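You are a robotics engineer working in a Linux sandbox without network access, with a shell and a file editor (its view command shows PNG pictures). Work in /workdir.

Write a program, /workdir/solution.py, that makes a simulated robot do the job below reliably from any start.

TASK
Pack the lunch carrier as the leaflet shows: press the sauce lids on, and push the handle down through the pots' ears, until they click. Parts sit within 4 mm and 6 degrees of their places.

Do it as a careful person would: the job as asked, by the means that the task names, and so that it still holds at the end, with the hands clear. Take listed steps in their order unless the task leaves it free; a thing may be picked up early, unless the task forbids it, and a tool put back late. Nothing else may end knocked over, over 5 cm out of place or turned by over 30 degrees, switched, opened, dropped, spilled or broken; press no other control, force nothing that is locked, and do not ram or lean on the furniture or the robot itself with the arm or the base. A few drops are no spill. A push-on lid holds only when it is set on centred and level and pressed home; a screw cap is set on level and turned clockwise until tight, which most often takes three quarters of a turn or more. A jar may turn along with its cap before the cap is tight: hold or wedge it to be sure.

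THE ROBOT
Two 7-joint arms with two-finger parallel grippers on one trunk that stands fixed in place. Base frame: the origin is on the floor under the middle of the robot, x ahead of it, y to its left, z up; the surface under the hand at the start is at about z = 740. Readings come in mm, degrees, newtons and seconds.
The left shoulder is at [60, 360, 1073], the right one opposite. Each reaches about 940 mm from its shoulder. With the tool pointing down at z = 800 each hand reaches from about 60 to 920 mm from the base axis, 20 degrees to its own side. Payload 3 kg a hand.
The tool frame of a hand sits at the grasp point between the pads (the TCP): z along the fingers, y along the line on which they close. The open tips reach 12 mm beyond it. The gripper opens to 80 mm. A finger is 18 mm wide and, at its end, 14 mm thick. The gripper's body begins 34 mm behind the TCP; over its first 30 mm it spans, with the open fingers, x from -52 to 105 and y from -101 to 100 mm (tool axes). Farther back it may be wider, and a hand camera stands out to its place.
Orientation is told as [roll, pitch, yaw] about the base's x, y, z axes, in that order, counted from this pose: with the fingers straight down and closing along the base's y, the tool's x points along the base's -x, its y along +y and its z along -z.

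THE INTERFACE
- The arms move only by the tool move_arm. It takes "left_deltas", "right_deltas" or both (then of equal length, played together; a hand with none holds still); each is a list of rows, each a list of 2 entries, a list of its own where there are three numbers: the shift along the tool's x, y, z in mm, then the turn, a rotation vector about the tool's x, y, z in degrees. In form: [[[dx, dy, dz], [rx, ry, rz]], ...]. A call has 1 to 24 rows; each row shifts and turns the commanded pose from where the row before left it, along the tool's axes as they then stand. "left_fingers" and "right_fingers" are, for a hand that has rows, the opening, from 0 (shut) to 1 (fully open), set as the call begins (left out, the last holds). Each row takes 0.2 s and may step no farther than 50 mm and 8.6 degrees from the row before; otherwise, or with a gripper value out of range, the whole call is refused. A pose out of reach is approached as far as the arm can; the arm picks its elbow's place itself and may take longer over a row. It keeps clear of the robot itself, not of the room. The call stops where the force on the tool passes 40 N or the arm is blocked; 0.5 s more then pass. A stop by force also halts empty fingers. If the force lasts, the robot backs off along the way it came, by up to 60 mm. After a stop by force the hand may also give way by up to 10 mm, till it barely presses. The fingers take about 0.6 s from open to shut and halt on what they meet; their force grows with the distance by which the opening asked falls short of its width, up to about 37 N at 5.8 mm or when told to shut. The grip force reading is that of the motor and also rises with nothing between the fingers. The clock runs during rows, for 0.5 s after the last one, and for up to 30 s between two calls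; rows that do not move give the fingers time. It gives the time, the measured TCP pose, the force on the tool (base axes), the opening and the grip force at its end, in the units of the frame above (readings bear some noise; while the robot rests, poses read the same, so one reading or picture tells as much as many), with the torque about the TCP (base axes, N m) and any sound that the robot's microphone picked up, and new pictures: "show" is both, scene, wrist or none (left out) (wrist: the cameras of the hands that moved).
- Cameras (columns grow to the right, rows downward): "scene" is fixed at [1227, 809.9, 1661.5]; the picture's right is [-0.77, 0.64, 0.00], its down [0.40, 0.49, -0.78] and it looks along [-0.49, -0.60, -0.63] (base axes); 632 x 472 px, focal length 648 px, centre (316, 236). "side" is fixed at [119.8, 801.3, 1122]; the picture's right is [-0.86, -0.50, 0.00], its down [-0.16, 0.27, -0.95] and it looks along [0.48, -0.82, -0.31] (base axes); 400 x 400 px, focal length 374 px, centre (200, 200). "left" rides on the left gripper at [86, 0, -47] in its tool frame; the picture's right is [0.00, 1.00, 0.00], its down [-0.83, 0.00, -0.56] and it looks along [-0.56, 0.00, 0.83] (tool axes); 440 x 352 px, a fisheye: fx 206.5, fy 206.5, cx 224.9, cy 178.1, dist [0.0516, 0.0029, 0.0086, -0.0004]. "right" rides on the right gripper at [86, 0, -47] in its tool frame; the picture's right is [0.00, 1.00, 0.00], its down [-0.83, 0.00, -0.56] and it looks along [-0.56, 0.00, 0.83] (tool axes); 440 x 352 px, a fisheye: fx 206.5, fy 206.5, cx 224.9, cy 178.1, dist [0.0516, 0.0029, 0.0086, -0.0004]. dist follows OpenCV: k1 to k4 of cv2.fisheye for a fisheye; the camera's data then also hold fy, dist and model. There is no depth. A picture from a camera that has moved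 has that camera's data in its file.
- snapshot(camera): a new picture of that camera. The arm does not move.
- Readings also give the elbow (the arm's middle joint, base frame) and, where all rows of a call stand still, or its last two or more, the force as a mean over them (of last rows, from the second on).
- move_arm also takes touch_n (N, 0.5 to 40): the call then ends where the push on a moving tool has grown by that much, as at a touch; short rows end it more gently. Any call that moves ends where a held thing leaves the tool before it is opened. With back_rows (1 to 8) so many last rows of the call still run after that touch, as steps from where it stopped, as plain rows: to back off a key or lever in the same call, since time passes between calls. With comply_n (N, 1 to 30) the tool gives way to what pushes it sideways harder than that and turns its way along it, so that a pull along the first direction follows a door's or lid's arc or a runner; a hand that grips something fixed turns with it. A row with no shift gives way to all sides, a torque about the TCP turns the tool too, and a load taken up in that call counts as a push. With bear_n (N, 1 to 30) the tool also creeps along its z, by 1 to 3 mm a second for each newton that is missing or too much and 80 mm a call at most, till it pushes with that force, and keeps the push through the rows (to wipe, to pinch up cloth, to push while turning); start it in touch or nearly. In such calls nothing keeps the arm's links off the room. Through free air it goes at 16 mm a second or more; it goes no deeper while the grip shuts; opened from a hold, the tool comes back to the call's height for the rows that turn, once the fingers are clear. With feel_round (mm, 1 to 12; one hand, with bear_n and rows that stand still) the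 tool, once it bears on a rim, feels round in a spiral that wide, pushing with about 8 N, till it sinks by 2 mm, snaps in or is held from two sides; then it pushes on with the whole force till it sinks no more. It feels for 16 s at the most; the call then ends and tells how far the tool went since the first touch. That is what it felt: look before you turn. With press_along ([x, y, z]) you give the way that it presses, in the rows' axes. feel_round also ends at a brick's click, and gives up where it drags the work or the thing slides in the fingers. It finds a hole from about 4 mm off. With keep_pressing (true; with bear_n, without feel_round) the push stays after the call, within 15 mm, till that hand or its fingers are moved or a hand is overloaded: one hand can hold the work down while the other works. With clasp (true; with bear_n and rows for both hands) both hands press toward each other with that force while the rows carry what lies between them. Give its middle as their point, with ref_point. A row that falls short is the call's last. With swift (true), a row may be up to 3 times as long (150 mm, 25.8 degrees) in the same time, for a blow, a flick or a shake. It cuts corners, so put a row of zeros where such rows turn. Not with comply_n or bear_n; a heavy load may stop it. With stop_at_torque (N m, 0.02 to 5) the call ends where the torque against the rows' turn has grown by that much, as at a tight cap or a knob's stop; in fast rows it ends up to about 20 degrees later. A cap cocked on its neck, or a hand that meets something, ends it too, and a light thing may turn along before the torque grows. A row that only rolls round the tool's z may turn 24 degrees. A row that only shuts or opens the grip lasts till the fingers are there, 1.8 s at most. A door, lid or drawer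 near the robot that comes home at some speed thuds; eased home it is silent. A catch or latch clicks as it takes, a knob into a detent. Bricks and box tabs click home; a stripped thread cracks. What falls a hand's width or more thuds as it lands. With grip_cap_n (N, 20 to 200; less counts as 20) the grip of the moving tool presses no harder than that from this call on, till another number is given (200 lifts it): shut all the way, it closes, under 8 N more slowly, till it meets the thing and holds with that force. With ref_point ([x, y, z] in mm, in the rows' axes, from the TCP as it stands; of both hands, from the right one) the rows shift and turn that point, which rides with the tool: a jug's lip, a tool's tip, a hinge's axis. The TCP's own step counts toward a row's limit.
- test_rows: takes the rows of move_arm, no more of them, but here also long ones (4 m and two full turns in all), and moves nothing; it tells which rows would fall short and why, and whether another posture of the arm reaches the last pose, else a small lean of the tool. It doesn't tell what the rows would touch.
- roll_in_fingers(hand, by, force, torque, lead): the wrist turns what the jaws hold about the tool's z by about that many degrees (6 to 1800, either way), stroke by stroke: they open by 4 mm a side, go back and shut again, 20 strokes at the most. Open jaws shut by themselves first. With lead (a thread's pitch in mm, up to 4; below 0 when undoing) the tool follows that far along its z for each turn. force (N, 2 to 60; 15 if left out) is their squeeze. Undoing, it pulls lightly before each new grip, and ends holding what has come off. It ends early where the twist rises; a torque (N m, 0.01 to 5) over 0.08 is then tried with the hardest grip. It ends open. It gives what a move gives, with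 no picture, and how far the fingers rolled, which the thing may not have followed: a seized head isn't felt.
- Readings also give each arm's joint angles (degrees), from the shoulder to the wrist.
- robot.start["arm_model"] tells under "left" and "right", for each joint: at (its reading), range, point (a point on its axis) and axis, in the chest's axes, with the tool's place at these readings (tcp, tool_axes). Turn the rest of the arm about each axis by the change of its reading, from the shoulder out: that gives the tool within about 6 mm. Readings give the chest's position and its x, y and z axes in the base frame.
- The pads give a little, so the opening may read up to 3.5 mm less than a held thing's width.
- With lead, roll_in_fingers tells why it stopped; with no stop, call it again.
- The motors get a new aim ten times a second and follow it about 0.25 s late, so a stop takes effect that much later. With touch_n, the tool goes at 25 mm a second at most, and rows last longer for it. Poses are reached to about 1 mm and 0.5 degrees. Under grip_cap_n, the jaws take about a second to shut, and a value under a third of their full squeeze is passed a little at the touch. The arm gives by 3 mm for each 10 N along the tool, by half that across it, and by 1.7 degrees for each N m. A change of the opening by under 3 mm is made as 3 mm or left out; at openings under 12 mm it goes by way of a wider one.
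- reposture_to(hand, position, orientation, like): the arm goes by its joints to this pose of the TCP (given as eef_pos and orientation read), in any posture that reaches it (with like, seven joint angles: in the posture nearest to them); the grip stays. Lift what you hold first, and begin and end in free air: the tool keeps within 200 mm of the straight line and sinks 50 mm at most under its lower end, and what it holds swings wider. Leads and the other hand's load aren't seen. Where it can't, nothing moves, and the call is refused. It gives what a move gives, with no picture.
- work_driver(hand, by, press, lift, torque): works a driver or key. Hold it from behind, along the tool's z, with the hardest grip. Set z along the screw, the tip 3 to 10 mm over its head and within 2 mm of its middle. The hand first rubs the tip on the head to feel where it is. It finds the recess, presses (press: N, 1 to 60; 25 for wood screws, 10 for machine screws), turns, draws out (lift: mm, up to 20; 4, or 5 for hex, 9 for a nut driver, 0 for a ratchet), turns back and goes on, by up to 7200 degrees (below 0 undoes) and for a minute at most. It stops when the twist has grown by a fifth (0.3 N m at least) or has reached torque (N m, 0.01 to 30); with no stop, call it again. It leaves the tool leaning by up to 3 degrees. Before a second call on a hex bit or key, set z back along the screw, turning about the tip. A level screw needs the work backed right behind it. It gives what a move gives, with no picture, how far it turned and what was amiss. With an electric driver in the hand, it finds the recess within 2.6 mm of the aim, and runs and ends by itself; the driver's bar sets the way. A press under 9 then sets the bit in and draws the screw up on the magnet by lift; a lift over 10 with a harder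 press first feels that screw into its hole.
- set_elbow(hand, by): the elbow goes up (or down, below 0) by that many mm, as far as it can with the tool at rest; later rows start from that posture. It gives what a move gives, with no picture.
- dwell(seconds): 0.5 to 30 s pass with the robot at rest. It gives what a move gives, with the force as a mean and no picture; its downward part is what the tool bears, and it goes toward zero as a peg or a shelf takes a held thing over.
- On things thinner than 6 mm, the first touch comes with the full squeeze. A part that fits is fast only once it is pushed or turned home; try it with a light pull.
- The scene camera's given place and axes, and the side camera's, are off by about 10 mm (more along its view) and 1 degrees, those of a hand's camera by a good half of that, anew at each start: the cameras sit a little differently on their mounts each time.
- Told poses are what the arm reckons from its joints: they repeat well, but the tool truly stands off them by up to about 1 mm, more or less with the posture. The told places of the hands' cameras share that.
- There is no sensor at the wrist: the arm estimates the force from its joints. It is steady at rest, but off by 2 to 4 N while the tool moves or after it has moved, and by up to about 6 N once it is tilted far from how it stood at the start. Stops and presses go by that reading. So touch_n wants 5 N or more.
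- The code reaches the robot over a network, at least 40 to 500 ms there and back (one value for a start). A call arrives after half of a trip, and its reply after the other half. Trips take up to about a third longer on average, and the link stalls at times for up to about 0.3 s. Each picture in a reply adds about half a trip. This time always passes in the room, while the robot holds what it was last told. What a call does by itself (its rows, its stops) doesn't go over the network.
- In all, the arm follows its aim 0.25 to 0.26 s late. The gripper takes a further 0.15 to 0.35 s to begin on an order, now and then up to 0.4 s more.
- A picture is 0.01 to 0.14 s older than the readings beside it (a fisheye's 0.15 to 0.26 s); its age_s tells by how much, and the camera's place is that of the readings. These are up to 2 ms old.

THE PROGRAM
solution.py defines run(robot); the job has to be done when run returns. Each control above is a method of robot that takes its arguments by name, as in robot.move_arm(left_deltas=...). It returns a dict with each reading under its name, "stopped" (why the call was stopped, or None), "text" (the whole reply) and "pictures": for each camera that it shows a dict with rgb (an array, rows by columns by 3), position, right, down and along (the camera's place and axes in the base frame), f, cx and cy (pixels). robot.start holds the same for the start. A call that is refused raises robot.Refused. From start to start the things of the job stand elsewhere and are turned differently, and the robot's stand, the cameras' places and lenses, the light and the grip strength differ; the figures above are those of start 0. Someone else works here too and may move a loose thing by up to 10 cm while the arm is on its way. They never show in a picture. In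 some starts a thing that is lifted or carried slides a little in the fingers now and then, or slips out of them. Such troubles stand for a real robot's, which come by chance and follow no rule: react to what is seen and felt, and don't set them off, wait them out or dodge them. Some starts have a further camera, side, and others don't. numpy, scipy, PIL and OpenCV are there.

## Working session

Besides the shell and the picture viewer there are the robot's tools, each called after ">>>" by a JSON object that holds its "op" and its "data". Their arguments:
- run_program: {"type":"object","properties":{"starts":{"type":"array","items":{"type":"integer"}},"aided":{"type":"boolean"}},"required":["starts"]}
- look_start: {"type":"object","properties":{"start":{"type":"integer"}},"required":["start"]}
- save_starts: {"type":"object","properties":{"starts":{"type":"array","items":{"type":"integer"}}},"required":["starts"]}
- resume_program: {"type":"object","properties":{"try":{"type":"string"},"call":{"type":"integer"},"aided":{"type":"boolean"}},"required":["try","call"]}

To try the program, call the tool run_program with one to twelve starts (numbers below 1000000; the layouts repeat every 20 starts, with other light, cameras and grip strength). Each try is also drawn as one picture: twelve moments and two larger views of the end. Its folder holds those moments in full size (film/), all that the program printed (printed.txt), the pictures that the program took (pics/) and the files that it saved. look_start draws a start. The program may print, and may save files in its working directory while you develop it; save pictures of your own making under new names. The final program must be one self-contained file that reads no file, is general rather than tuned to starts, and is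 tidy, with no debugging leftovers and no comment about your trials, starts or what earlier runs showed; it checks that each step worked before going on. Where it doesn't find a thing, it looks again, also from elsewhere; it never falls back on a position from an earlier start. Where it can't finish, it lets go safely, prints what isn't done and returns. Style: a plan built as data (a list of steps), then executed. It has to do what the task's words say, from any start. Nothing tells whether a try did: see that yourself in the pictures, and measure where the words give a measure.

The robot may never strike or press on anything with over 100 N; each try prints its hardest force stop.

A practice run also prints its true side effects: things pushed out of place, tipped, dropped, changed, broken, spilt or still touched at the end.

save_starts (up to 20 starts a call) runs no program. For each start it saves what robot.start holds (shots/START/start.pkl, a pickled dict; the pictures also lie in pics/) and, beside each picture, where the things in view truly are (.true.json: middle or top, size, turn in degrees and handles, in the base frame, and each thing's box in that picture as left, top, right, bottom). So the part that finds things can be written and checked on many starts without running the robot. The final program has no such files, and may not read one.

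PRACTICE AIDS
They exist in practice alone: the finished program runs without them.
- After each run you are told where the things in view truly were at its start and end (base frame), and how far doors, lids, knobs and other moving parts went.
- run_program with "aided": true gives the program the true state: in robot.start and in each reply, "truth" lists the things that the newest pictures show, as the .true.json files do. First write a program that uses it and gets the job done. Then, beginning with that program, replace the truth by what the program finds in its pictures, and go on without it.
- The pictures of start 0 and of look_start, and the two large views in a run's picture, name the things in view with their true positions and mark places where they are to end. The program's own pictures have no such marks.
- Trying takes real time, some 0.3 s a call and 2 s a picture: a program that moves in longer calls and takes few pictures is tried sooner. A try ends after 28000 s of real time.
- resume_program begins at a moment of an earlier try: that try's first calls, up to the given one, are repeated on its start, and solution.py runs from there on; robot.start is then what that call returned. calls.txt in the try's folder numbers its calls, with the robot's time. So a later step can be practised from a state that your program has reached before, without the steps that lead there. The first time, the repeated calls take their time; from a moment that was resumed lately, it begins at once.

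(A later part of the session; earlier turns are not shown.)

```bash
cd /workdir/dev; ls; wc -l src/*; cat mk.sh; cat src/60_job*
```

```text
base.py
cal1.py
cal2.py
cal3.py
camlib.py
col2.py
colstat.py
devlog.py
ds.py
exp1.py
exp2.py
exp3.py
exp4.py
exp5.py
exp6.py
hd1.py
hd2.py
leaf.py
lg.sh
m.py
meas1.py
mk.sh
mock.py
mont.py
mounts.pkl
off.py
old
q.py
rec.py
rs.sh
seats.pkl
shp.py
shp2.py
shp3.py
src
src_015
src_017
t1.py
t10.py
t11.py
t12.py
t13.py
t14.py
t2.py
t3.py
t4.py
t5.py
t6.py
t7.py
t8.py
t9.py
t_board.py
t_cand.py
t_cup.py
t_err.py
t_hold.py
t_leaf.py
t_plan.py
t_route.py
t_scene.py
t_y.py
x_b.py
x_c.py
x_facet.py
x_h.py
x_hd.py
x_st.py
yaw1.py
  126 src/10_geometry.py
  238 src/20_view.py
  183 src/30_things.py
  214 src/40_scene.py
  175 src/50_hand.py
  472 src/60_job.py
 1408 total
#!/bin/bash
# mk.sh [extra files]: build solution.py
cd /workdir/dev; cat src/*.py "$@" > /workdir/solution.py; python3 -m py_compile /workdir/solution.py


# ---------------------------------------------------------------- the job

class Unfinished(Exception):
    """The job can't go on."""


@dataclass
class Step:
    """One picture of the leaflet: parts of one kind go to places that count from their holder."""

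    words: str
    kind: Kind
    holder: Kind
    places: list
    finish: object          # what is done with a part once it is set on
    clicks: bool = False


@dataclass
class Route:
    """How one hand takes a thing and where it sets it down."""

    cost: float
    hand: Hand
    thing: Thing
    grip: Pose
    start: Pose
    end: Pose
    drop: float


# Each round of looks: the tool's x, its height, its pitch, and the y of each look for each hand.
ROUNDS = [(620, 1010, 15, {"right": (-140, -360, -580), "left": (-20, 180, 380)}),
          (540, 1000, 0, {"right": (-60, -240, -420, -600), "left": (60, 240, 420)}),
          (720, 1000, -5, {"right": (-140, -320, -500, -680), "left": (60, 240, 420)})]
# The sides from which a camera looks at the pots to find its seat: yaw, pitch, roll and distance.
SIDES = [(60, 0, 0, 250), (0, 25, 0, 230), (0, 0, -25, 250), (0, -15, 0, 270), (-70, 0, 0, 250), (-140, 0, 0, 250)]
# The sideways steps by which the way down is sought for a part that stands on an edge.
ASIDES = [step * heading(way) for step in (2.2, 4) for way in (0, 180, 90, 270)]
TOLERANCE = 4.0, 6.0    # mm and degrees
EYE, GAZE = vec(86, 0, -47), unit(vec(-0.56, 0, 0.83))


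class Job:
    def __init__(self, robot):
        self.link = Link(robot)
        self.hands = [Hand(self.link, "right"), Hand(self.link, "left")]
        self.scene = None

    # ---- getting about

    def clear_of_all(self, hand, poses, gap=None):
        points = np.array([pose @ hand.points(gap) for pose in poses])
        return not self.scene or crowding(points, self.scene.blocks(hand.load)).max() < 0.3

    def travel(self, hand, end, gap=None):
        """Moves a hand to a pose, rising on the way no more than it must; the other hand parks first."""
        for other in self.hands:
            if other is not hand and end is not hand.parking and apart(other.pose.place, other.parking.place) > 30:
                self.travel(other, other.parking)
        start = hand.pose
        for z in np.arange(min(start.place[2], end.place[2]), 1200, 15):
            up, over = (pose.at_height(max(z, pose.place[2])) for pose in (start, end))
            if self.clear_of_all(hand, hand.between(up, over, np.linspace(0, 1, 16)), gap):
                break
        hand.go(*[pose for pose, low in ((up, start), (over, end)) if pose.place[2] > low.place[2]], end, gap=gap)

    def look_from(self, hand, pose, gap=None):
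        self.travel(hand, pose, gap)
        return hand.look()

    def look_down(self, place):
        """A view from straight over a place in the carrier, by the hand that gets there most easily."""
        eye = vec(*place[:2], self.scene.top.pose.place[2] + 200)
        poses = [Pose(eye - axes @ EYE, axes) for axes in (attitude(yaw, 18) for yaw in range(0, 360, 15))]
        return self.look_from(*min(itertools.product(self.hands, poses), key=lambda choice: Hand.effort(*choice)))

    # ---- finding things

    def look_round(self, hand, x, z, pitch, ys):
        return [self.look_from(hand, Pose((x, y, z), attitude(0, pitch)), 80) for y in ys[hand.name]]

    def study_camera(self, hand):
        """Finds the seat and colour balance of a hand's camera; gives the views that it took."""
        for looks in ROUNDS:
            views = self.look_round(hand, *looks)
            hand.lens.balance(views)
            pots = rough_pots(views)
            if not pots:
                continue
            middle = np.mean([pose.place for pose in pots], 0) + 48 * UP
            for yaw, pitch, roll, distance in SIDES:
                axes = attitude(yaw * hand.side, pitch, roll * hand.side)
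                hand.move(Pose(middle - axes @ (EYE + distance * GAZE), axes))
                views.append(hand.look())
            if calibrate(hand.lens, views):
                return views
        raise Unfinished(f"the {hand.name} hand's camera can't make out the pots")

    def begin(self):
        chart = Chart([view for hand in self.hands for view in self.study_camera(hand)])
        board = next(chart.spots(BOARD_PATCH), None)
        beyond = (spot for spot in chart.spots(LEAFLET_PATCH, TABLE) if board and spot.place[0] > board.place[0])
        leaflet = next(beyond, None)
        if not leaflet:
            raise Unfinished("the board or the leaflet is not to be seen")
        self.scene = Scene(board, leaflet)
        self.scene.notice(chart)
        if not self.scene.all(BLUE_POT):
            self.survey(BLUE_POT)
        self.scene.all(BLUE_POT)[0].packed = self.scene.all(BLUE_POT)[0].done = True

    def survey(self, wanted, least_rounds=1):
        """Looks over the table and into the carrier anew, from ever other places till all parts of one kind are found."""
        scene, views, small = self.scene, [], wanted.radius < 50
        for rounds, looks in enumerate(ROUNDS, 1):
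            scene.things = [t for t in scene.things if t.done or not (t.packed and t.kind is wanted and small)]
            views += [view for hand in self.hands for view in self.look_round(hand, *looks)]
            found = not any(thing.packed for thing in scene.things) or scene.follow_carrier(views)
            seen = scene.notice(Chart(views))
            scene.things = [t for t in scene.things if t.packed or t in seen or t.kind is not wanted]
            missing = wanted.count - len(scene.all(wanted))
            if found and missing and small:
                inside = [self.look_down(scene.top.pose @ vec(x, 0, 0)) for x in (45, -45)]
                scene.follow_carrier(inside)
                scene.things += itertools.islice(scene.strays(wanted, inside), missing)
            if found and len(scene.all(wanted)) == wanted.count and rounds >= least_rounds:
                return
        if not found or all(thing.done for thing in scene.all(wanted)):
            raise Unfinished(f"a {wanted.name} is missing" if found else "the carrier is not to be seen")

    # ---- choosing how to move a thing

    def options(self, thing, pose, gap, grip):
        """For each hand: the cost of the best turning of a part at a pose, and that turning."""
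        poses, points, best = thing.kind.turnings(pose), gripper(gap), {}
        tools = [pose @ grip for pose in poses]
        crowded = crowding(np.array([tool @ points for tool in tools]), self.scene.blocks(thing))
        for hand in self.hands:
            costs = [cost + hand.strain(tool) if cost < np.inf else cost for cost, tool in zip(crowded, tools)]
            best[hand] = min(costs), poses[np.argmin(costs)]
        return best

    def route(self, things, goal, drop, higher=0.0):
        """The easiest way to bring one of the things to a goal with one grip, if there is one."""
        routes = []
        for grip in (grip.shifted(higher * UP) for grip in things[0].kind.grips):
            puts = self.options(things[0], goal.shifted(drop * UP), things[0].kind.width + 5, grip)
            for thing in things:
                for hand, (cost, start) in self.options(thing, thing.pose, thing.opening, grip).items():
                    cost += puts[hand][0] + apart(hand.pose.place, start.place) / 100
                    routes.append(Route(cost, hand, thing, grip, start, puts[hand][1].shifted(-drop * UP), drop))
        best = min(routes, key=lambda route: route.cost)
        return best if best.cost < np.inf else None

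    def relay(self, things, goal):
        """A route to a free place from where one of the things can be brought to its goal."""
        for thing in things:
            places = sorted(self.scene.free_places(thing), key=lambda pose: max(
                apart(pose.place, hand.shoulder) for hand in self.hands))
            for place in places[:60:4]:
                route = self.route([thing], place, 0)
                if route and self.route([Thing(thing.kind, place)], goal, thing.kind.drop):
                    return route
        raise Mishap(f"no hand can get at a {things[0].kind.name}")

    # ---- taking and setting down

    def close_in(self, route):
        """Looks twice on the way down to a thing; gives the tool's pose to grip it, or None if it lies elsewhere by now."""
        hand, thing, kind = route.hand, route.thing, route.thing.kind
        views = [self.look_from(hand, (route.start @ route.grip).shifted(130 * UP), thing.opening)]
        self.scene.notice(Chart(views, thing.pose.place, (140, 140)))
        start = kind.aligned(thing.pose, route.start)
        if apart(start.place, route.start.place) > 12:
            return None
        if measure(kind, start, views, kind.play)[1] < SURE:
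            raise Mishap(f"the {kind.name} is not where it was seen")
        views.append(self.look_from(hand, hand.backed(40, start @ route.grip)))
        free, agreed = measure(kind, start, views, kind.play)
        spot = upright(start @ (kind.patch.height * UP), bearing(start.axis))
        resting, agreed_resting = self.scene.examine(kind, spot, views)
        if max(agreed, agreed_resting) < SURE:
            raise Mishap(f"the {kind.name} can't be made out from near")
        thing.pose = kind.aligned(free if agreed > agreed_resting + 0.15 else resting, start)
        tool = thing.pose @ route.grip
        return tool if crowding(np.array([tool @ gripper(hand.gap)]), self.scene.blocks(thing))[0] < np.inf else None

    def seize(self, route, tool):
        hand, thing = route.hand, route.thing
        hand.go(hand.backed(20, tool))
        if hand.feel(tool) > 2.5:
            raise Mishap(f"the fingers met something on their way to the {thing.kind.name}")
        held = hand.pose.inverse @ thing.kind.aligned(thing.pose, route.start)
        hand.grasp(thing, held.shifted((0, route.grip.inverse.place[1] - held.place[1], 0)))

    def take(self, route):
        """Grips a loose thing and lifts it; False if the route has to be planned anew."""
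        tool = self.close_in(route)
        if tool:
            self.seize(route, tool)
            route.hand.go(route.hand.aim.shifted(25 * UP), step=12)
        return bool(tool)

    def lookout(self, hand, tool, holder):
        """A pose near `tool`, pointing down, from which the camera sees the carrier past the load."""
        view = hand.view.at(Pose()).behind(hand.load.kind.blocks_at(hand.held))
        lean, yaw, _ = hand.lean_and_twist(tool)
        base = tool if length(lean) < 30 else Pose(tool.place, attitude(yaw))
        outlines = [thing.pose @ thing.kind.outline[0].corners.mean(1) for thing in (self.scene.top, holder)]
        shifts = [z * UP + out * way for z in (60, 100, 150) for out in (0, 50, 100, 150) for way in heading(np.arange(0, 360, 45))]

        def cost(shift):
            there = view.at(base.shifted(shift))
            unseen = sum(max(0.2, 1 - there.sees(points).mean()) for points in outlines)
            return 100 * unseen + length(shift) / 15 + hand.strain(there.hand_pose) - 10 * min(there.clarity(outlines[0]).min(), 0.7)

        poses = (base.shifted(shift) for shift in sorted(shifts, key=cost))
        return next((pose for pose in poses if self.clear_of_all(hand, [pose])), base.shifted(200 * UP))

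    def lower(self, hand, end, drop=0.0):
        """Brings the load down to a pose, or by `drop` over it; gives how far short it stays."""
        tool = end @ hand.held.inverse
        above = tool.shifted((20 + drop + 110 * (hand.load.kind is HANDLE and end.tilt < 45)) * UP)
        self.travel(hand, above.shifted(25 * UP))
        hand.go(above, step=15)
        return hand.feel(tool.shifted((drop or -2) * UP), step=4) - (0 if drop else 2)

    def work_down(self, hand, end, drop):
        """Lowers the load, feeling sideways for the way where it stands on an edge; tells if it got down."""
        tool, least, offset = end.shifted(drop * UP) @ hand.held.inverse, np.inf, np.zeros(3)
        short = self.lower(hand, end, drop)
        while short > hand.load.kind.slack:
            if short < least - 10:
                least, offsets = short, [offset + end.axes @ aside for aside in ASIDES]
            if not offsets:
                return False
            offset, lifted = offsets.pop(0), hand.aim.shifted(4 * UP)
            hand.go(lifted, tool.shifted(offset).at_height(lifted.place[2]), step=4)
            short = hand.feel(tool.shifted(offset), step=4)
        return True

    def let_go(self, hand, end):
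        """Opens the fingers and draws back; the load sinks straight down to the height of `end`."""
        thing, hand.load = hand.load, None
        thing.pose = Pose(hand.pose @ hand.held.place, end.axes).at_height(end.place[2])
        hand.fingers(thing.kind.width + (5 if thing.kind.width > 10 else 11))
        hand.go(hand.backed(45), step=15)

    def set_aside(self, hand, end):
        self.lower(hand, end)
        hand.load.packed = False
        self.let_go(hand, end)

    def set_on(self, route, holder, place):
        """Sets the load on its place, as measured just before."""
        hand, kind, end = route.hand, route.thing.kind, route.end
        for _ in range(3):
            before, views = self.scene.top.pose, []
            lookout = self.lookout(hand, end @ hand.held.inverse, holder)
            for pose in (lookout, lookout.shifted(70 * UP)):
                views.append(hand.check_hold(self.look_from(hand, pose)))
                self.scene.shift_carrier(before @ self.scene.top.pose.inverse)
                found = self.scene.follow_carrier(views, turning=len(views) > 1)
                if found and apart(self.scene.top.pose.place, before.place) < 3:
                    break
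            if not found:
                raise Mishap("the carrier is not where it was seen")
            if holder.kind is CUP:
                pose, agreed = fit(CUP.outline, holder.pose, views, (1, 1, 0, 0, 0, 0))
                holder.pose = pose if agreed > SURE else holder.pose
            end = kind.aligned(holder.pose @ place, self.scene.top.pose @ before.inverse @ end)
            if apart(self.scene.top.pose.place, before.place) > 15:
                continue
            if self.work_down(hand, end, route.drop):
                self.let_go(hand, end)
                route.thing.packed = True
                return
        raise Mishap(f"the {kind.name} does not go down to its place")

    # ---- checking and pressing

    def align_cameras(self, error):
        """Takes up a part of the gap between where a hand left a thing and where it is then seen."""
        change = -0.3 * np.clip(error, -1.5, 1.5) * (1, 1, 0)
        for hand in self.hands:
            hand.lens.shift += change
        self.scene.shift_carrier(Pose(change))

    def inspect(self, thing, holder, place):
        """Measures a packed thing from straight above; gives by how many mm and degrees it is off its place."""
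        kind, view = thing.kind, self.look_down(thing.pose.place)
        if thing is not self.scene.top:
            self.scene.follow_carrier([view])
        left_at = thing.pose
        thing.pose, agreed = fit(kind.outline + list(kind.crown), left_at, [view], (4, 4, 0, 0, 0, 0))
        if agreed < SURE:
            raise Mishap(f"the {kind.name} is not where it was set")
        if kind.wall:
            thing.pose = fit_yaw(kind.ridges, thing.pose, [view], 10)
        self.align_cameras(thing.pose.place - left_at.place)
        goal = holder.pose @ place
        error = goal.inverse @ kind.aligned(thing.pose, goal)
        return length(error.place), abs(error.yaw)

    def nudge(self, route):
        """Grips a thing that lies amiss in the carrier and moves it to its place; a short way it barely lifts it."""
        hand, thing, tool = route.hand, route.thing, route.start @ route.grip
        self.travel(hand, hand.backed(45, tool), thing.opening)
        self.seize(route, tool)
        if length(route.end.place - route.start.place) < 10:
            tool = thing.kind.aligned(route.end, route.start) @ hand.held.inverse
            hand.go(hand.aim.shifted(3 * UP), tool.shifted(3 * UP), step=4)
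            hand.feel(tool)
        else:
            hand.go(hand.aim.shifted(25 * UP), step=12)
            self.lower(hand, route.end, route.drop)
        self.let_go(hand, route.end)

    def settle(self, thing, holder, place):
        """Sees that a packed thing sits well within its tolerance, and nudges it if not."""
        kind = thing.kind
        for nudges_left in (2, 1, 0):
            off, turned = self.inspect(thing, holder, place)
            if not nudges_left or (off < kind.near and turned < 2.5):
                break
            shallow = max(kind.drop - 3.5, 0)
            routes = (self.route([thing], holder.pose @ place, kind.drop - higher, higher) for higher in (0, shallow))
            route = next(filter(None, routes), None)
            if not route:
                break
            self.nudge(route)
        if off > TOLERANCE[0] or turned > TOLERANCE[1]:
            raise Mishap(f"the {kind.name} sits {off:.0f} mm and {turned:.0f} degrees off its place")

    def press(self, hand):
        """Bears down firmly, then eases off."""
        hand.move(rest=9, bear_n=24)
        hand.move(rest=4, bear_n=6)

    def over(self, thing, grip, gap):
        """Brings the hand that gets there most easily to just over a grip on a packed thing."""
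        options = self.options(thing, thing.pose, gap, grip)
        hand = min(self.hands, key=lambda hand: options[hand][0] + apart(hand.pose.place, thing.pose.place) / 20)
        tool = options[hand][1] @ grip
        self.travel(hand, hand.backed(45, tool), gap)
        hand.go(hand.backed(8, tool), step=15)
        return hand, tool

    def press_lid(self, lid, cup, place):
        """Presses a lid with shut fingers; one that is perched on the rim is rubbed round till it drops on."""
        if not self.link.clicked:
            self.settle(lid, cup, place)
        hand, _ = self.over(lid, Pose(20 * UP, attitude()), 0)
        self.press(hand)
        for circle in (2, 3.5):
            if not self.link.clicked:
                hand.move(*(hand.aim.shifted(circle * way) for way in heading(np.arange(0, 361, 30))), hand.aim, bear_n=8)
                self.press(hand)
        hand.go(hand.backed(50), step=15)

    def press_handle(self, handle, pot, place):
        """Takes the handle by its bar, which centres it, and presses; where it doesn't catch, again a little aside."""
        handle.pose = pot.pose @ place
        hand, tool = self.over(handle, Pose(3 * UP, attitude()), 40)
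        hand.feel(tool)
        hand.fingers(0, grip_cap_n=200)
        self.press(hand)
        for aside in ASIDES:
            if not self.link.clicked:
                hand.move(hand.aim.shifted(6 * UP), tool.shifted(pot.pose.axes @ aside + 6 * UP), step=4)
                self.press(hand)
        hand.fingers(40)
        hand.go(hand.backed(60), step=15)

    # ---- the steps

    def vacancies(self, step):
        filled = [thing.pose.place for thing in self.scene.all(step.kind) if thing.done]
        return [(holder, place) for holder in self.scene.all(step.holder) for place in step.places
                if all(apart(holder.pose @ place.place, there) > 15 for there in filled)]

    def bring(self, things, holder, place):
        """Brings one of the loose things to a place or, if no hand can, nearer to it."""
        route = self.route(things, holder.pose @ place, things[0].kind.drop)
        if not route:
            route = self.relay(things, holder.pose @ place)
            if self.take(route):
                self.set_aside(route.hand, route.end)
        elif self.take(route):
            self.set_on(route, holder, place)

    def pack_one(self, step):
        """Gets one more part into its place; one that is in the carrier already comes first."""
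        things, vacancies = [thing for thing in self.scene.all(step.kind) if not thing.done], self.vacancies(step)
        if not things:
            raise Mishap(f"no loose {step.kind.name} is known")
        if not any(thing.packed for thing in things):
            self.bring(things, *vacancies[0])
        for thing in [thing for thing in things if thing.packed][:1]:
            step.finish(self, thing, *min(vacancies, key=lambda v: apart(v[0].pose @ v[1].place, thing.pose.place)))
            if step.clicks and not self.link.clicked:
                raise Mishap(f"the {step.kind.name} did not click")
            thing.done, self.link.clicked = True, False

    def free_hands(self):
        """Sets down what a hand still holds and draws both hands back."""
        for hand in self.hands:
            thing = hand.load
            if thing and hand.holds(thing.kind):
                grip = hand.held.inverse
                places = sorted(self.scene.free_places(thing), key=lambda pose: apart(pose.place, thing.pose.place))
                ends = (self.options(thing, place, hand.gap + 11, grip)[hand] for place in places)
                self.set_aside(hand, next((end for cost, end in ends if cost < np.inf), thing.pose))
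            hand.load = None
            if hand.pose.place[2] < 970:
                hand.fingers(hand.gap + 6)
                hand.move(hand.backed(45), step=15)

    def carry_out(self, step):
        """Packs all parts of a step; the more mishaps in a row, the more thoroughly it looks round before going on."""
        mishaps = []
        for _ in range(2 * step.kind.count + 8):
            try:
                if mishaps:
                    self.free_hands()
                    self.survey(step.kind, len(mishaps))
                self.pack_one(step)
                mishaps = []
            except Mishap as mishap:
                mishaps.append(mishap)
                print(f"{step.words}: {mishap}")
            if not self.vacancies(step):
                return
        raise Unfinished(mishaps[-1] if mishaps else "it does not stay in its place")

    def finish(self):
        try:
            self.free_hands()
            for hand in self.hands:
                self.travel(hand, hand.parking)
        except Mishap as mishap:
            print(f"The hands could not be cleared: {mishap}")


QUARTERS = [Pose((x, y, 4.5)) for x in (27, -27) for y in (27, -27)]
PLAN = [
    Step("a potato into each quarter of the blue pot", POTATO, BLUE_POT, QUARTERS, Job.settle),
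    Step("the yellow pot onto the blue one", YELLOW_POT, BLUE_POT, [Pose(STOREY * UP)], Job.settle),
    Step("a corn slice into each quarter of the yellow pot", CORN, YELLOW_POT, QUARTERS, Job.settle),
    Step("the green pot onto the yellow one", GREEN_POT, BLUE_POT, [Pose(2 * STOREY * UP)], Job.settle),
    Step("a sauce cup into each ring of the green pot", CUP, GREEN_POT, [Pose((x, 0, 4.5)) for x in (30, -30)], Job.settle),
    Step("a lid pressed onto each sauce cup", SAUCE_LID, CUP, [Pose(25 * UP)], Job.press_lid, clicks=True),
    Step("the red lid onto the green pot", RED_LID, BLUE_POT, [Pose(3 * STOREY * UP)], Job.settle),
    Step("the handle pushed down through the ears", HANDLE, BLUE_POT, [Pose(196.4 * UP)], Job.press_handle, clicks=True),
]


def run(robot):
    job, left = Job(robot), list(PLAN)
    try:
        job.begin()
        while left:
            job.carry_out(left[0])
            left.pop(0)
    except (Mishap, Unfinished) as reason:
        print(f"Not done: {'; '.join(step.words for step in left)}. Reason: {reason}.")
    else:
        print("The lunch carrier is packed.")
    job.finish()
```

```bash
cd /workdir/dev; cat src/10_geometry* src/20_view* src/30_things*
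```

```text
import copy
import itertools
from dataclasses import dataclass, replace

import cv2
import numpy as np
from scipy.ndimage import gaussian_filter1d
from scipy.optimize import linear_sum_assignment
from scipy.spatial.transform import Rotation

# ---------------------------------------------------------------- geometry

UP = np.array([0.0, 0.0, 1.0])
FINGERS_DOWN = np.diag([-1.0, 1.0, -1.0])


def vec(*values):
    return np.array(values, float)


def length(v):
    return np.linalg.norm(v, axis=-1)


def unit(v):
    return v / np.maximum(length(v), 1e-9)[..., None]


def heading(degrees):
    """Level unit vector(s) at this angle from the x axis."""
    a = np.radians(degrees)
    return np.stack([np.cos(a), np.sin(a), np.zeros_like(a)], -1)


def bearing(v):
    return float(np.degrees(np.arctan2(v[1], v[0])))


def wrap(degrees, period=360.0):
    return (degrees + period / 2) % period - period / 2


def turn(rotation_vector):
    """Rotation matrix of a rotation vector given in degrees."""
    return Rotation.from_rotvec(np.array(rotation_vector, float), degrees=True).as_matrix()


def turn_of(matrix):
    return Rotation.from_matrix(matrix).as_rotvec(degrees=True)


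def angle_between(a, b):
    return float(np.degrees(np.arccos(np.clip(unit(a) @ unit(b), -1, 1))))


def swing(a, b):
    """The least rotation that takes direction a to direction b."""
    return turn(unit(np.cross(a, b)) * angle_between(a, b))


def attitude(yaw=0.0, pitch=0.0, roll=0.0):
    """Tool axes for an orientation as the robot tells it."""
    return Rotation.from_euler("xyz", [roll, pitch, yaw], degrees=True).as_matrix() @ FINGERS_DOWN


def apart(a, b):
    """Distance between two places as seen from above."""
    return float(np.hypot(a[0] - b[0], a[1] - b[1]))


class Pose:
    """A place with three axes; `pose @ x` carries a pose or points out of its frame."""

    def __init__(self, place=(0, 0, 0), axes=np.eye(3)):
        self.place, self.axes = np.array(place, float), axes

    def __matmul__(self, other):
        if isinstance(other, Pose):
            return Pose(self @ other.place, self.axes @ other.axes)
        return other @ self.axes.T + self.place

    @property
    def inverse(self):
        return Pose(-self.place @ self.axes, self.axes.T)

    @property
    def axis(self):
        return self.axes[:, 2]

    @property
    def tilt(self):
        return angle_between(self.axis, UP)

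    @property
    def yaw(self):
        return bearing(self.axes[:, 0])

    def shifted(self, shift):
        return Pose(self.place + shift, self.axes)

    def at_height(self, z):
        return Pose((*self.place[:2], z), self.axes)

    def turned(self, degrees):
        """Turned about its own axis."""
        return Pose(self.place, self.axes @ turn(UP * degrees))

    def nudged(self, change):
        """Shifted and turned in its own frame by six numbers."""
        return self @ Pose(change[:3], turn(change[3:6]))


def upright(place, yaw=0.0):
    return Pose(place, turn(UP * yaw))


def solve(misfits, start, spread, scale):
    """Robust least squares; each unknown is expected within its `spread` of zero."""
    x, loose = start.copy(), np.flatnonzero(spread)
    for _ in range(5):
        now = misfits(x)
        slopes = np.stack([(misfits(x + 0.01 * step) - now) / 0.01 for step in np.eye(len(x))[loose]], 1)
        weighted = slopes.T * 0.5 / (1 + (now / scale) ** 2)
        firmness = 1 / spread[loose] ** 2
        x[loose] -= np.linalg.solve(weighted @ slopes + np.diag(firmness), weighted @ now + firmness * x[loose])
    return x


# ---------------------------------------------------------------- pictures

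class Lens:
    """What is known of one hand's camera: its true seat, its colour balance and the shift that makes it agree with the hand."""

    WOOD = vec(140, 104, 69)

    def __init__(self):
        self.seat, self.shift = np.zeros(6), np.zeros(3)
        self.gain = np.ones(3, np.float32)

    def balance(self, views):
        rgb = np.concatenate([view.rgb[:240].reshape(-1, 3) for view in views]) + 1
        r, g, b = rgb.T
        wood = (g > 0.5 * r) & (g < 0.9 * r) & (b > 0.3 * g) & (b < 0.72 * g) & (r > 45)
        if wood.sum() > 2000:
            self.gain = (self.WOOD / np.median(rgb[wood], 0)).astype(np.float32)


class View:
    """One picture of a hand's fisheye camera, with the hand's pose at that moment."""

    def __init__(self, picture, hand_pose, gap, lens):
        self.hand_pose, self.gap, self.lens = hand_pose, gap, lens
        self.rgb = cv2.GaussianBlur(picture["rgb"].astype(np.float32), (0, 0), 0.7)
        u, _, vt = np.linalg.svd(np.stack([picture[key] for key in ("right", "down", "along")], 1))
        self.told = Pose(picture["position"], u @ vt)
        self.focal = vec(picture["f"], picture["fy"])
        self.centre = vec(picture["cx"], picture["cy"])
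        self.bend = np.append(np.array(picture["dist"], float)[::-1], 1.0)
        self.covered = np.zeros(self.rgb.shape[:2], np.uint8)
        self.reseat()

    def reseat(self):
        self.camera = self.told.nudged(self.lens.seat).shifted(self.lens.shift)

    def at(self, hand_pose):
        """The same view with the hand elsewhere; at Pose() places count in the tool's frame."""
        view = copy.copy(self)
        view.camera, view.hand_pose = hand_pose @ self.hand_pose.inverse @ self.camera, hand_pose
        return view

    def behind(self, blocks):
        """The same view, without the parts of the picture that these blocks cover."""
        view = copy.copy(self)
        view.covered = np.zeros_like(self.covered)
        for block in blocks:
            cv2.fillConvexPoly(view.covered, cv2.convexHull(self.project(block.points).astype(np.int32)), 1)
        view.covered = cv2.dilate(view.covered, np.ones((9, 9)))
        return view

    def project(self, points):
        q = (points - self.camera.place) @ self.camera.axes
        off = np.hypot(q[..., 0], q[..., 1])
        angle = np.arctan2(off, q[..., 2])
        bent = angle * np.polyval(self.bend, np.minimum(angle, 1.4) ** 2)
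        return self.centre + self.focal * q[..., :2] * (bent / np.maximum(off, 1e-9))[..., None]

    def sees(self, points, margin=2.0):
        """Which points are in the picture and not behind the hand's own fingers or body."""
        uv = self.project(points)
        seen = (uv > 2).all(-1) & (uv < vec(*self.rgb.shape[1::-1]) - 3).all(-1)
        column, row = np.moveaxis((uv * seen[..., None]).astype(int), -1, 0)
        seen &= (length(uv - self.centre) < 1.08 * self.focal[0]) & (self.covered[row, column] == 0)
        to_tool = self.hand_pose.inverse
        eye, q = to_tool @ self.camera.place, to_tool @ points
        for x in (21.0, 9.0, 0.0, -9.0):
            part = (eye[0] - x) / np.maximum(eye[0] - q[..., 0], 1e-6)
            y, z = (eye[k] + part * (q[..., k] - eye[k]) for k in (1, 2))
            out = np.abs(y) - self.gap / 2
            finger = (z < 12 + margin) & (out > -margin) & (out < 18 - 0.35 * z + margin)
            seen &= ~((z < margin - 32 if x > 10 else finger) & (part < 1))
        return seen

    def clarity(self, points):
        """About 1 for a place seen from straight above at 300 mm; less from afar or aslant."""
        ray = self.camera.place - points
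        return 300 * ray[..., 2] ** 2 / length(ray) ** 3

    def pixels(self, uv):
        """White-balanced colours at these picture places."""
        flat = uv.reshape(-1, uv.shape[-2], 2).astype(np.float32)
        rgb = cv2.remap(self.rgb, flat, None, cv2.INTER_LINEAR, borderMode=cv2.BORDER_REPLICATE)
        return rgb.reshape(uv.shape[:-1] + (3,)) * self.lens.gain + 1.0

    def colours(self, points):
        return self.pixels(self.project(points))


def darkness(rgb):
    return -0.5 * np.log(rgb.mean(-1) + 10)


def hue(rgb):
    """Two numbers that tell a colour whatever the light's strength."""
    logs = np.log(rgb + 3)
    return logs[..., 1:] - logs[..., :2]


def like(colour):
    return lambda rgb: -length(hue(rgb) - colour)


def redness(low, high, sign=1):
    return lambda rgb: sign * 2 * np.clip(-hue(rgb)[..., 0], low, high)


def yellowness(rgb):
    return 0.5 * np.log(np.maximum(rgb[..., 1] - rgb[..., 2], 0) + 15)


def greyness(rgb):
    return -2 * np.clip(length(hue(rgb)), 0.12, 0.4)


def tint(colour, *tolerance):
    """A test of colours that gives 1 for this hue and 0 for others."""
    return lambda rgb: np.exp(-length((hue(rgb) - colour) / vec(*tolerance)) ** 4)


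def black(rgb):
    return np.clip((75 - rgb.max(-1)) / 20, 0, 1) * (length(hue(rgb)) < 0.25)


# ---------------------------------------------------------------- outlines

class Sweep:
    """One side of the outline of a convex section drawn along a line or round an axis.

    `feature` maps colours to a value that falls on leaving the section; with None any
    change of colour counts as its edge.
    """

    def __init__(self, corners, along, side, feature, radial=None):
        self.corners, self.along, self.side = corners, along, side
        self.feature, self.radial = feature, radial

    def silhouette(self, eye):
        """The outline's points as seen from `eye`, and the way out of the section at each."""
        points = self.corners.mean(1)
        for _ in range(2):
            out = unit(np.cross(points - eye, self.along))
            if self.radial is not None:
                out *= np.sign((out * self.radial).sum(-1))[:, None]
            out *= self.side
            farthest = np.einsum("nkc,nc->nk", self.corners, out).argmax(1)
            points = self.corners[np.arange(len(out)), farthest]
        return points, out


def ring(section, side, feature, count=60):
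    """Outer (1) or inner (-1) outline of a section of (radius, height) corners."""
    radial, (radius, height) = heading(np.arange(count) * 360.0 / count), vec(*section).T
    corners = radial[:, None] * radius[:, None] + UP * height[:, None]
    return Sweep(corners, np.cross(UP, radial), side, feature, radial)


def oval(radius, height, wide, tall):
    return [(radius + wide * x, height + tall * z) for x, z, _ in heading(np.arange(0, 360, 7.5))]


def bar(start, end, corners, feature, count=24):
    """Both long outlines of a straight bar whose section has these corners."""
    spine = np.linspace(start, end, count)
    along = np.tile(unit(spine[-1] - spine[0]), (count, 1))
    return [Sweep(spine[:, None] + vec(*corners), along, side, feature) for side in (1, -1)]


class Edges:
    """The edges that one view shows within `reach` pixels of a sweep's outline."""

    def __init__(self, view, sweep, pose, reach):
        self.view, self.sweep = view, sweep
        self.points, out = sweep.silhouette(pose.inverse @ view.camera.place)
        uv = view.project(pose @ self.points)
        along = unit(view.project(pose @ (self.points + 0.3 * sweep.along)) - uv)
        self.normal = along[:, ::-1] * vec(1, -1)
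        self.normal *= np.sign(((view.project(pose @ (self.points + 0.3 * out)) - uv) * self.normal).sum(-1))[:, None]
        steps = np.arange(-reach - 3, reach + 3.1, 0.5)
        line = uv[:, None] + steps[:, None] * self.normal[:, None]
        rgb = sum(view.pixels(line + k * along[:, None]) for k in (-1, 0, 1)) / 3
        change, steps, rows = rgb[:, :-4] - rgb[:, 4:], steps[2:-2], np.arange(len(uv))
        if sweep.feature:
            fall = sweep.feature(rgb[:, :-4]) - sweep.feature(rgb[:, 4:])
        else:
            fall = 0.5 * length(change) / (rgb[:, 2:-2].mean(-1) + 30)
        best = 4 + (fall * (1 - 0.5 * (steps / (reach + 1)) ** 2))[:, 4:-4].argmax(1)
        near = best[:, None] + np.arange(-4, 5)
        slope = np.einsum("nkc,nc->nk", change[rows[:, None], near], change[rows, best])
        weight = np.maximum(slope - 0.6 * slope.max(1, keepdims=True), 1e-9)
        self.found = uv + ((weight * steps[near]).sum(1) / weight.sum(1))[:, None] * self.normal
        self.visible = view.sees(pose @ self.points)
        self.good = self.visible & (fall[rows, best] > 0.05)

    def misfit(self, pose):
        """Pixels by which the outline, at this pose, lies outside the edges found."""
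        return ((self.view.project(pose @ self.points) - self.found) * self.normal).sum(-1)[self.good]


def agreement(edges, pose):
    """The share of the visible outline that lies on an edge."""
    hits = sum(np.exp(-(e.misfit(pose) / 1.5) ** 2).sum() for e in edges)
    return hits / max(sum(e.visible.sum() for e in edges), 20)


def fit(outline, guess, views, spread, reaches=(12, 7, 4, 2.5, 2)):
    """Moves a pose till the outline lies on the pictures' edges; gives it and its agreement."""
    change = np.zeros(6)
    for reach in reaches:
        edges = [Edges(view, sweep, guess.nudged(change), reach) for view in views for sweep in outline]

        def misfits(x):
            pose = guess.nudged(x)
            return np.concatenate([e.misfit(pose) for e in edges])

        change = solve(misfits, change, vec(*spread), max(0.6, reach / 5))
    pose = guess.nudged(change)
    return pose, agreement(edges, pose)


def ridge(start, end, count):
    """Points along a thin bright edge, each with the direction across it."""
    points = np.linspace(start, end, count)
    return np.stack([points, np.tile(unit(np.cross(points[-1] - points[0], UP)), (count, 1))], 1)


def fit_yaw(ridges, pose, views, within):
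    """Turns a pose about its axis till its ridges lie on bright lines."""
    yaws = np.arange(-within, within + 0.1, 0.25)
    across = np.stack([ridges[:, 0] + step * ridges[:, 1] for step in (-2.6, 0, 2.6)])
    points = pose @ np.einsum("yij,snj->syni", turn(UP * yaws[:, None]), across)
    contrast = np.zeros(len(yaws))
    for view in views:
        left, middle, right = darkness(view.colours(points))
        contrast += (np.clip((left + right) / 2 - middle, -0.1, 0.1) * view.sees(points[1])).mean(1)
    return pose.turned(yaws[gaussian_filter1d(contrast, 3).argmax()])


# ---------------------------------------------------------------- the carrier's parts

TABLE, BOARD = 740.0, 748.0


@dataclass
class Block:
    """A solid under a flat top: a box with rounded corners or, with `wall`, only its wall."""

    top: Pose
    half: tuple = (0.0, 0.0)
    radius: float = 0.0
    wall: float = 0.0
    depth: float = np.inf

    @property
    def points(self):
        ways = heading(np.arange(7.5, 360, 15) if self.radius else np.arange(45, 360, 90))
        rim = np.sign(ways) * (*self.half, 0) + self.radius * ways
        return self.top @ np.concatenate([rim - depth * UP for depth in np.linspace(0, self.depth, 2 + int(self.depth // 40))])

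    def beside(self, points):
        out = np.abs((self.top.inverse @ points)[..., :2]) - self.half
        return length(np.maximum(out, 0)) + np.minimum(out.max(-1), 0) - self.radius

    def distance(self, points):
        beside, above = self.beside(points), (points - self.top.place) @ self.top.axis
        if self.wall:
            beside = np.abs(beside) - self.wall / 2
        return np.maximum(beside, np.maximum(above, -self.depth - above))


def disc(radius, height, x=0.0, wall=0.0):
    return Block(Pose((x, 0, height)), radius=radius, wall=wall, depth=height)


def box(x, half_x, half_y, height, depth=None):
    return Block(Pose((x, 0, height)), (half_x, half_y), depth=depth or height)


def pinches(height, leans, offset):
    """Leaning tool poses across a round thing, off its middle, that keep clear of a pot's wall."""
    return [Pose((offset * way, 0, height), attitude(0, lean * way)) for lean in leans for way in (1, -1)]


@dataclass
class Patch:
    """An area of one colour by which something is spotted from above."""

    test: object
    height: float = 0.0
    radius: float = 0.0
    half: tuple = (0.0, 0.0)
    yaws: tuple = (0,)


@dataclass(eq=False)
class Kind:
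    """How one kind of part looks and is held. Lengths are in its own frame, z up from its underside."""

    name: str
    count: int
    radius: float           # of a circle round all of it
    foot: float             # radius of the face it stands on
    patch: Patch
    outline: list
    blocks: list
    grips: list             # tool poses that hold it
    width: float            # what the fingers read when they hold it
    margin: float = 11.0    # how much wider they open to take it
    squeeze: float = 20.0
    drop: float = 0.0       # how far over its place it is let go, where the fingers can't go deeper
    play: tuple = (4, 4, 4, 6, 6, 0)    # how far its pose may be off from where it is expected
    near: float = 2.5       # how near to its place it is brought
    slack: float = 3.0      # how far it may stay short of its place as it is lowered
    crown: tuple = ()       # further outlines, which show only away from the board
    round: bool = True      # if not, only a half turn leaves it looking the same
    ridges: np.ndarray = None
    wall: object = None     # colour test of its outer wall

    def turnings(self, pose):
        return [pose.turned(degrees) for degrees in range(0, 360, 15 if self.round else 180)]

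    def aligned(self, pose, other):
        """`pose`, turned as near to `other` as leaves the part looking the same."""
        yaw = (pose.inverse @ other).yaw
        return pose.turned(yaw if self.round else yaw - wrap(yaw, 180))

    def blocks_at(self, pose):
        return [replace(block, top=pose @ block.top) for block in self.blocks]


WOOD = tint((-0.27, -0.35), 0.13, 0.22)
GREY = tint((0.0, 0.0), 0.12, 0.14)
TABLE_TOP = tint((0.19, 0.15), 0.1, 0.12)
BOARD_PATCH = Patch(lambda rgb: WOOD(rgb) - TABLE_TOP(rgb), half=(160, 430), yaws=range(-6, 7))
LEAFLET_PATCH = Patch(lambda rgb: GREY(rgb) - TABLE_TOP(rgb), half=(25, 220), yaws=range(-24, 25, 2))

POTATO = Kind(
    "potato", 4, radius=19.5, foot=0, patch=Patch(tint((-0.42, 0.16), 0.22, 0.25), 20, 17),
    outline=[ring(oval(0, 16.2, 19.2, 17.5), 1, like((-0.42, 0.16)), 36)],
    blocks=[disc(19.5, 33)], grips=pinches(24.5, (7, 14, 25), 5), width=37.3, drop=10,
    play=(4, 4, 4, 0, 0, 0))

CORN = Kind(
    "corn slice", 4, radius=19, foot=18, patch=Patch(tint((-0.11, -0.31), 0.1, 0.2), 20, 17),
    outline=[ring([(18.55, 3), (18.55, 24)], 1, None, 36)], crown=[ring([(18.55, 24.5)], 1, yellowness, 36)],
    blocks=[disc(19, 26)], grips=pinches(27, (7, 14, 25), 5), width=35.6, drop=7.5)

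CUP = Kind(
    "sauce cup", 2, radius=23, foot=19, patch=Patch(tint((-1.05, -0.12), 0.45, 0.3), 20, 19),
    outline=[ring([(19.9, 1), (23.1, 28.6)], 1, None, 36),
             ring([(21, 23.7), (21.4, 28.4)], -1, redness(0.2, 0.7, -1), 36)],
    blocks=[disc(23, 28)], grips=pinches(30, (5, 10, 20), 4.5), width=44.8)

SAUCE_LID = Kind(
    "sauce lid", 2, radius=25.5, foot=25, patch=Patch(tint((-0.66, -0.55), 0.22, 0.42), 8, 24),
    outline=[ring([(25.5, 0.7), (25.5, 9.2)], 1, redness(0.2, 0.52), 36)],
    blocks=[disc(25.5, 9)], grips=[Pose(12.8 * UP, attitude())], width=49.4, drop=2.5, near=3)

EARS = np.concatenate(
    [ridge((x * 77.5, -9, 46), (x * 77.5, 9, 46), 10) for x in (1, -1)]
    + [ridge((x * 69, y, 46), (x * 76, y, 46), 5) for x in (1, -1) for y in (11.2, -11.2)])
DIVIDERS = np.concatenate([ridge(10 * way + 22 * UP, 56 * way + 22 * UP, 10) for way in heading(vec(0, 90, 180, 270))])
RINGS = np.array([(24.2 * way + vec(x, 0, 12.5), way) for x in (30, -30) for way in heading(np.arange(0, 360, 18))])
STOREY = 45.0

RED_LID = Kind(
    "red lid", 1, radius=66, foot=62, patch=Patch(tint((-1.05, -0.05), 0.4, 0.25), 8, 60),
    outline=[ring([(61, 10.2)], 1, redness(0.2, 0.8)),
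             ring([(11.4, 11.3), (11.7, 31)], 1, redness(0.2, 0.8, -1), 24)],
    blocks=[disc(66, 11), disc(12.5, 31)], grips=[Pose(26 * UP, attitude())], width=23.8, squeeze=200, near=1.8)


def pot(name, wall, ridges, fittings):
    """A pot, ears along its x. It is held by the middle of one of its wall's 16 flats, which squares it."""
    return Kind(
        name, 1, radius=80, foot=58, patch=Patch(GREY, 44, 62),
        outline=[ring(oval(64.6, 47.6, 1.6, 2.45), side, darkness) for side in (1, -1)],
        blocks=[disc(64.3, 50, wall=3.6), disc(64, 4.5), box(72, 7, 12.5, 46), box(-72, 7, 12.5, 46), *fittings],
        grips=[Pose(64 * heading(at) + 42 * UP, attitude(at + way))
               for at in np.arange(33.75, 150, 22.5) for way in (90, -90)],
        width=2.2, margin=20, squeeze=200, play=(4, 4, 3, 3, 3, 0), near=1.6, round=False,
        ridges=np.concatenate([EARS, ridges]), wall=wall)


QUARTERED = [box(0, 63, 1.5, 22), box(0, 1.5, 63, 22)]
BLUE_POT = pot("blue pot", tint((0.25, 0.5), 0.35, 0.35), DIVIDERS, QUARTERED)
YELLOW_POT = pot("yellow pot", tint((-0.3, -1.3), 0.25, 0.6), DIVIDERS, QUARTERED)
GREEN_POT = pot("green pot", tint((0.5, -0.5), 0.5, 0.45), RINGS, [disc(24.2, 12.5, x, 2.5) for x in (30, -30)])

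# The handle's frame sits in the middle of its bar, x along the bar, the legs reaching down its z.
LYING = np.array([[0.0, 0.0, 1.0], [1.0, 0.0, 0.0], [0.0, 1.0, 0.0]])
LEG = [(x, y, 0) for x in (-1.5, 1.5) for y in (-7.8, 7.8)]
HANDLE = Kind(
    "handle", 1, radius=80, foot=0, patch=Patch(black, 8, half=(7, 39), yaws=range(0, 180, 10)),
    outline=[*bar((72.5, 0, -8), (72.5, 0, -155), LEG, greyness), *bar((-72.5, 0, -8), (-72.5, 0, -155), LEG, greyness),
             *bar((-36, 0, 0), (36, 0, 0), [(0, y, z) for y in (-6.6, 6.6) for z in (-7.6, 7.6)], darkness, 14)],
    blocks=[box(0, 74, 8, 2, 4), box(0, 40, 8, 8, 16), box(72.5, 1.5, 8, 2, 175), box(-72.5, 1.5, 8, 2, 175)],
    grips=[Pose((x, 8.5, -22), LYING.T @ attitude(0, 35)) for x in (72.5, -72.5)],
    width=2.4, margin=19, squeeze=200, play=(3, 4, 4, 4, 1.5, 1.5), slack=12, round=False)

POTS = (BLUE_POT, YELLOW_POT, GREEN_POT)
KINDS = (*POTS, RED_LID, HANDLE, POTATO, CORN, CUP, SAUCE_LID)


@dataclass(eq=False)
class Thing:
    kind: Kind
    pose: Pose
    packed: bool = False    # it is in or on the carrier
    done: bool = False      # and was found to be in its place

    @property
    def blocks(self):
        return self.kind.blocks_at(self.pose)

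    @property
    def opening(self):
        """In a pot there is less room for the fingers."""
        return self.kind.width + self.kind.margin - 5 * self.packed
```

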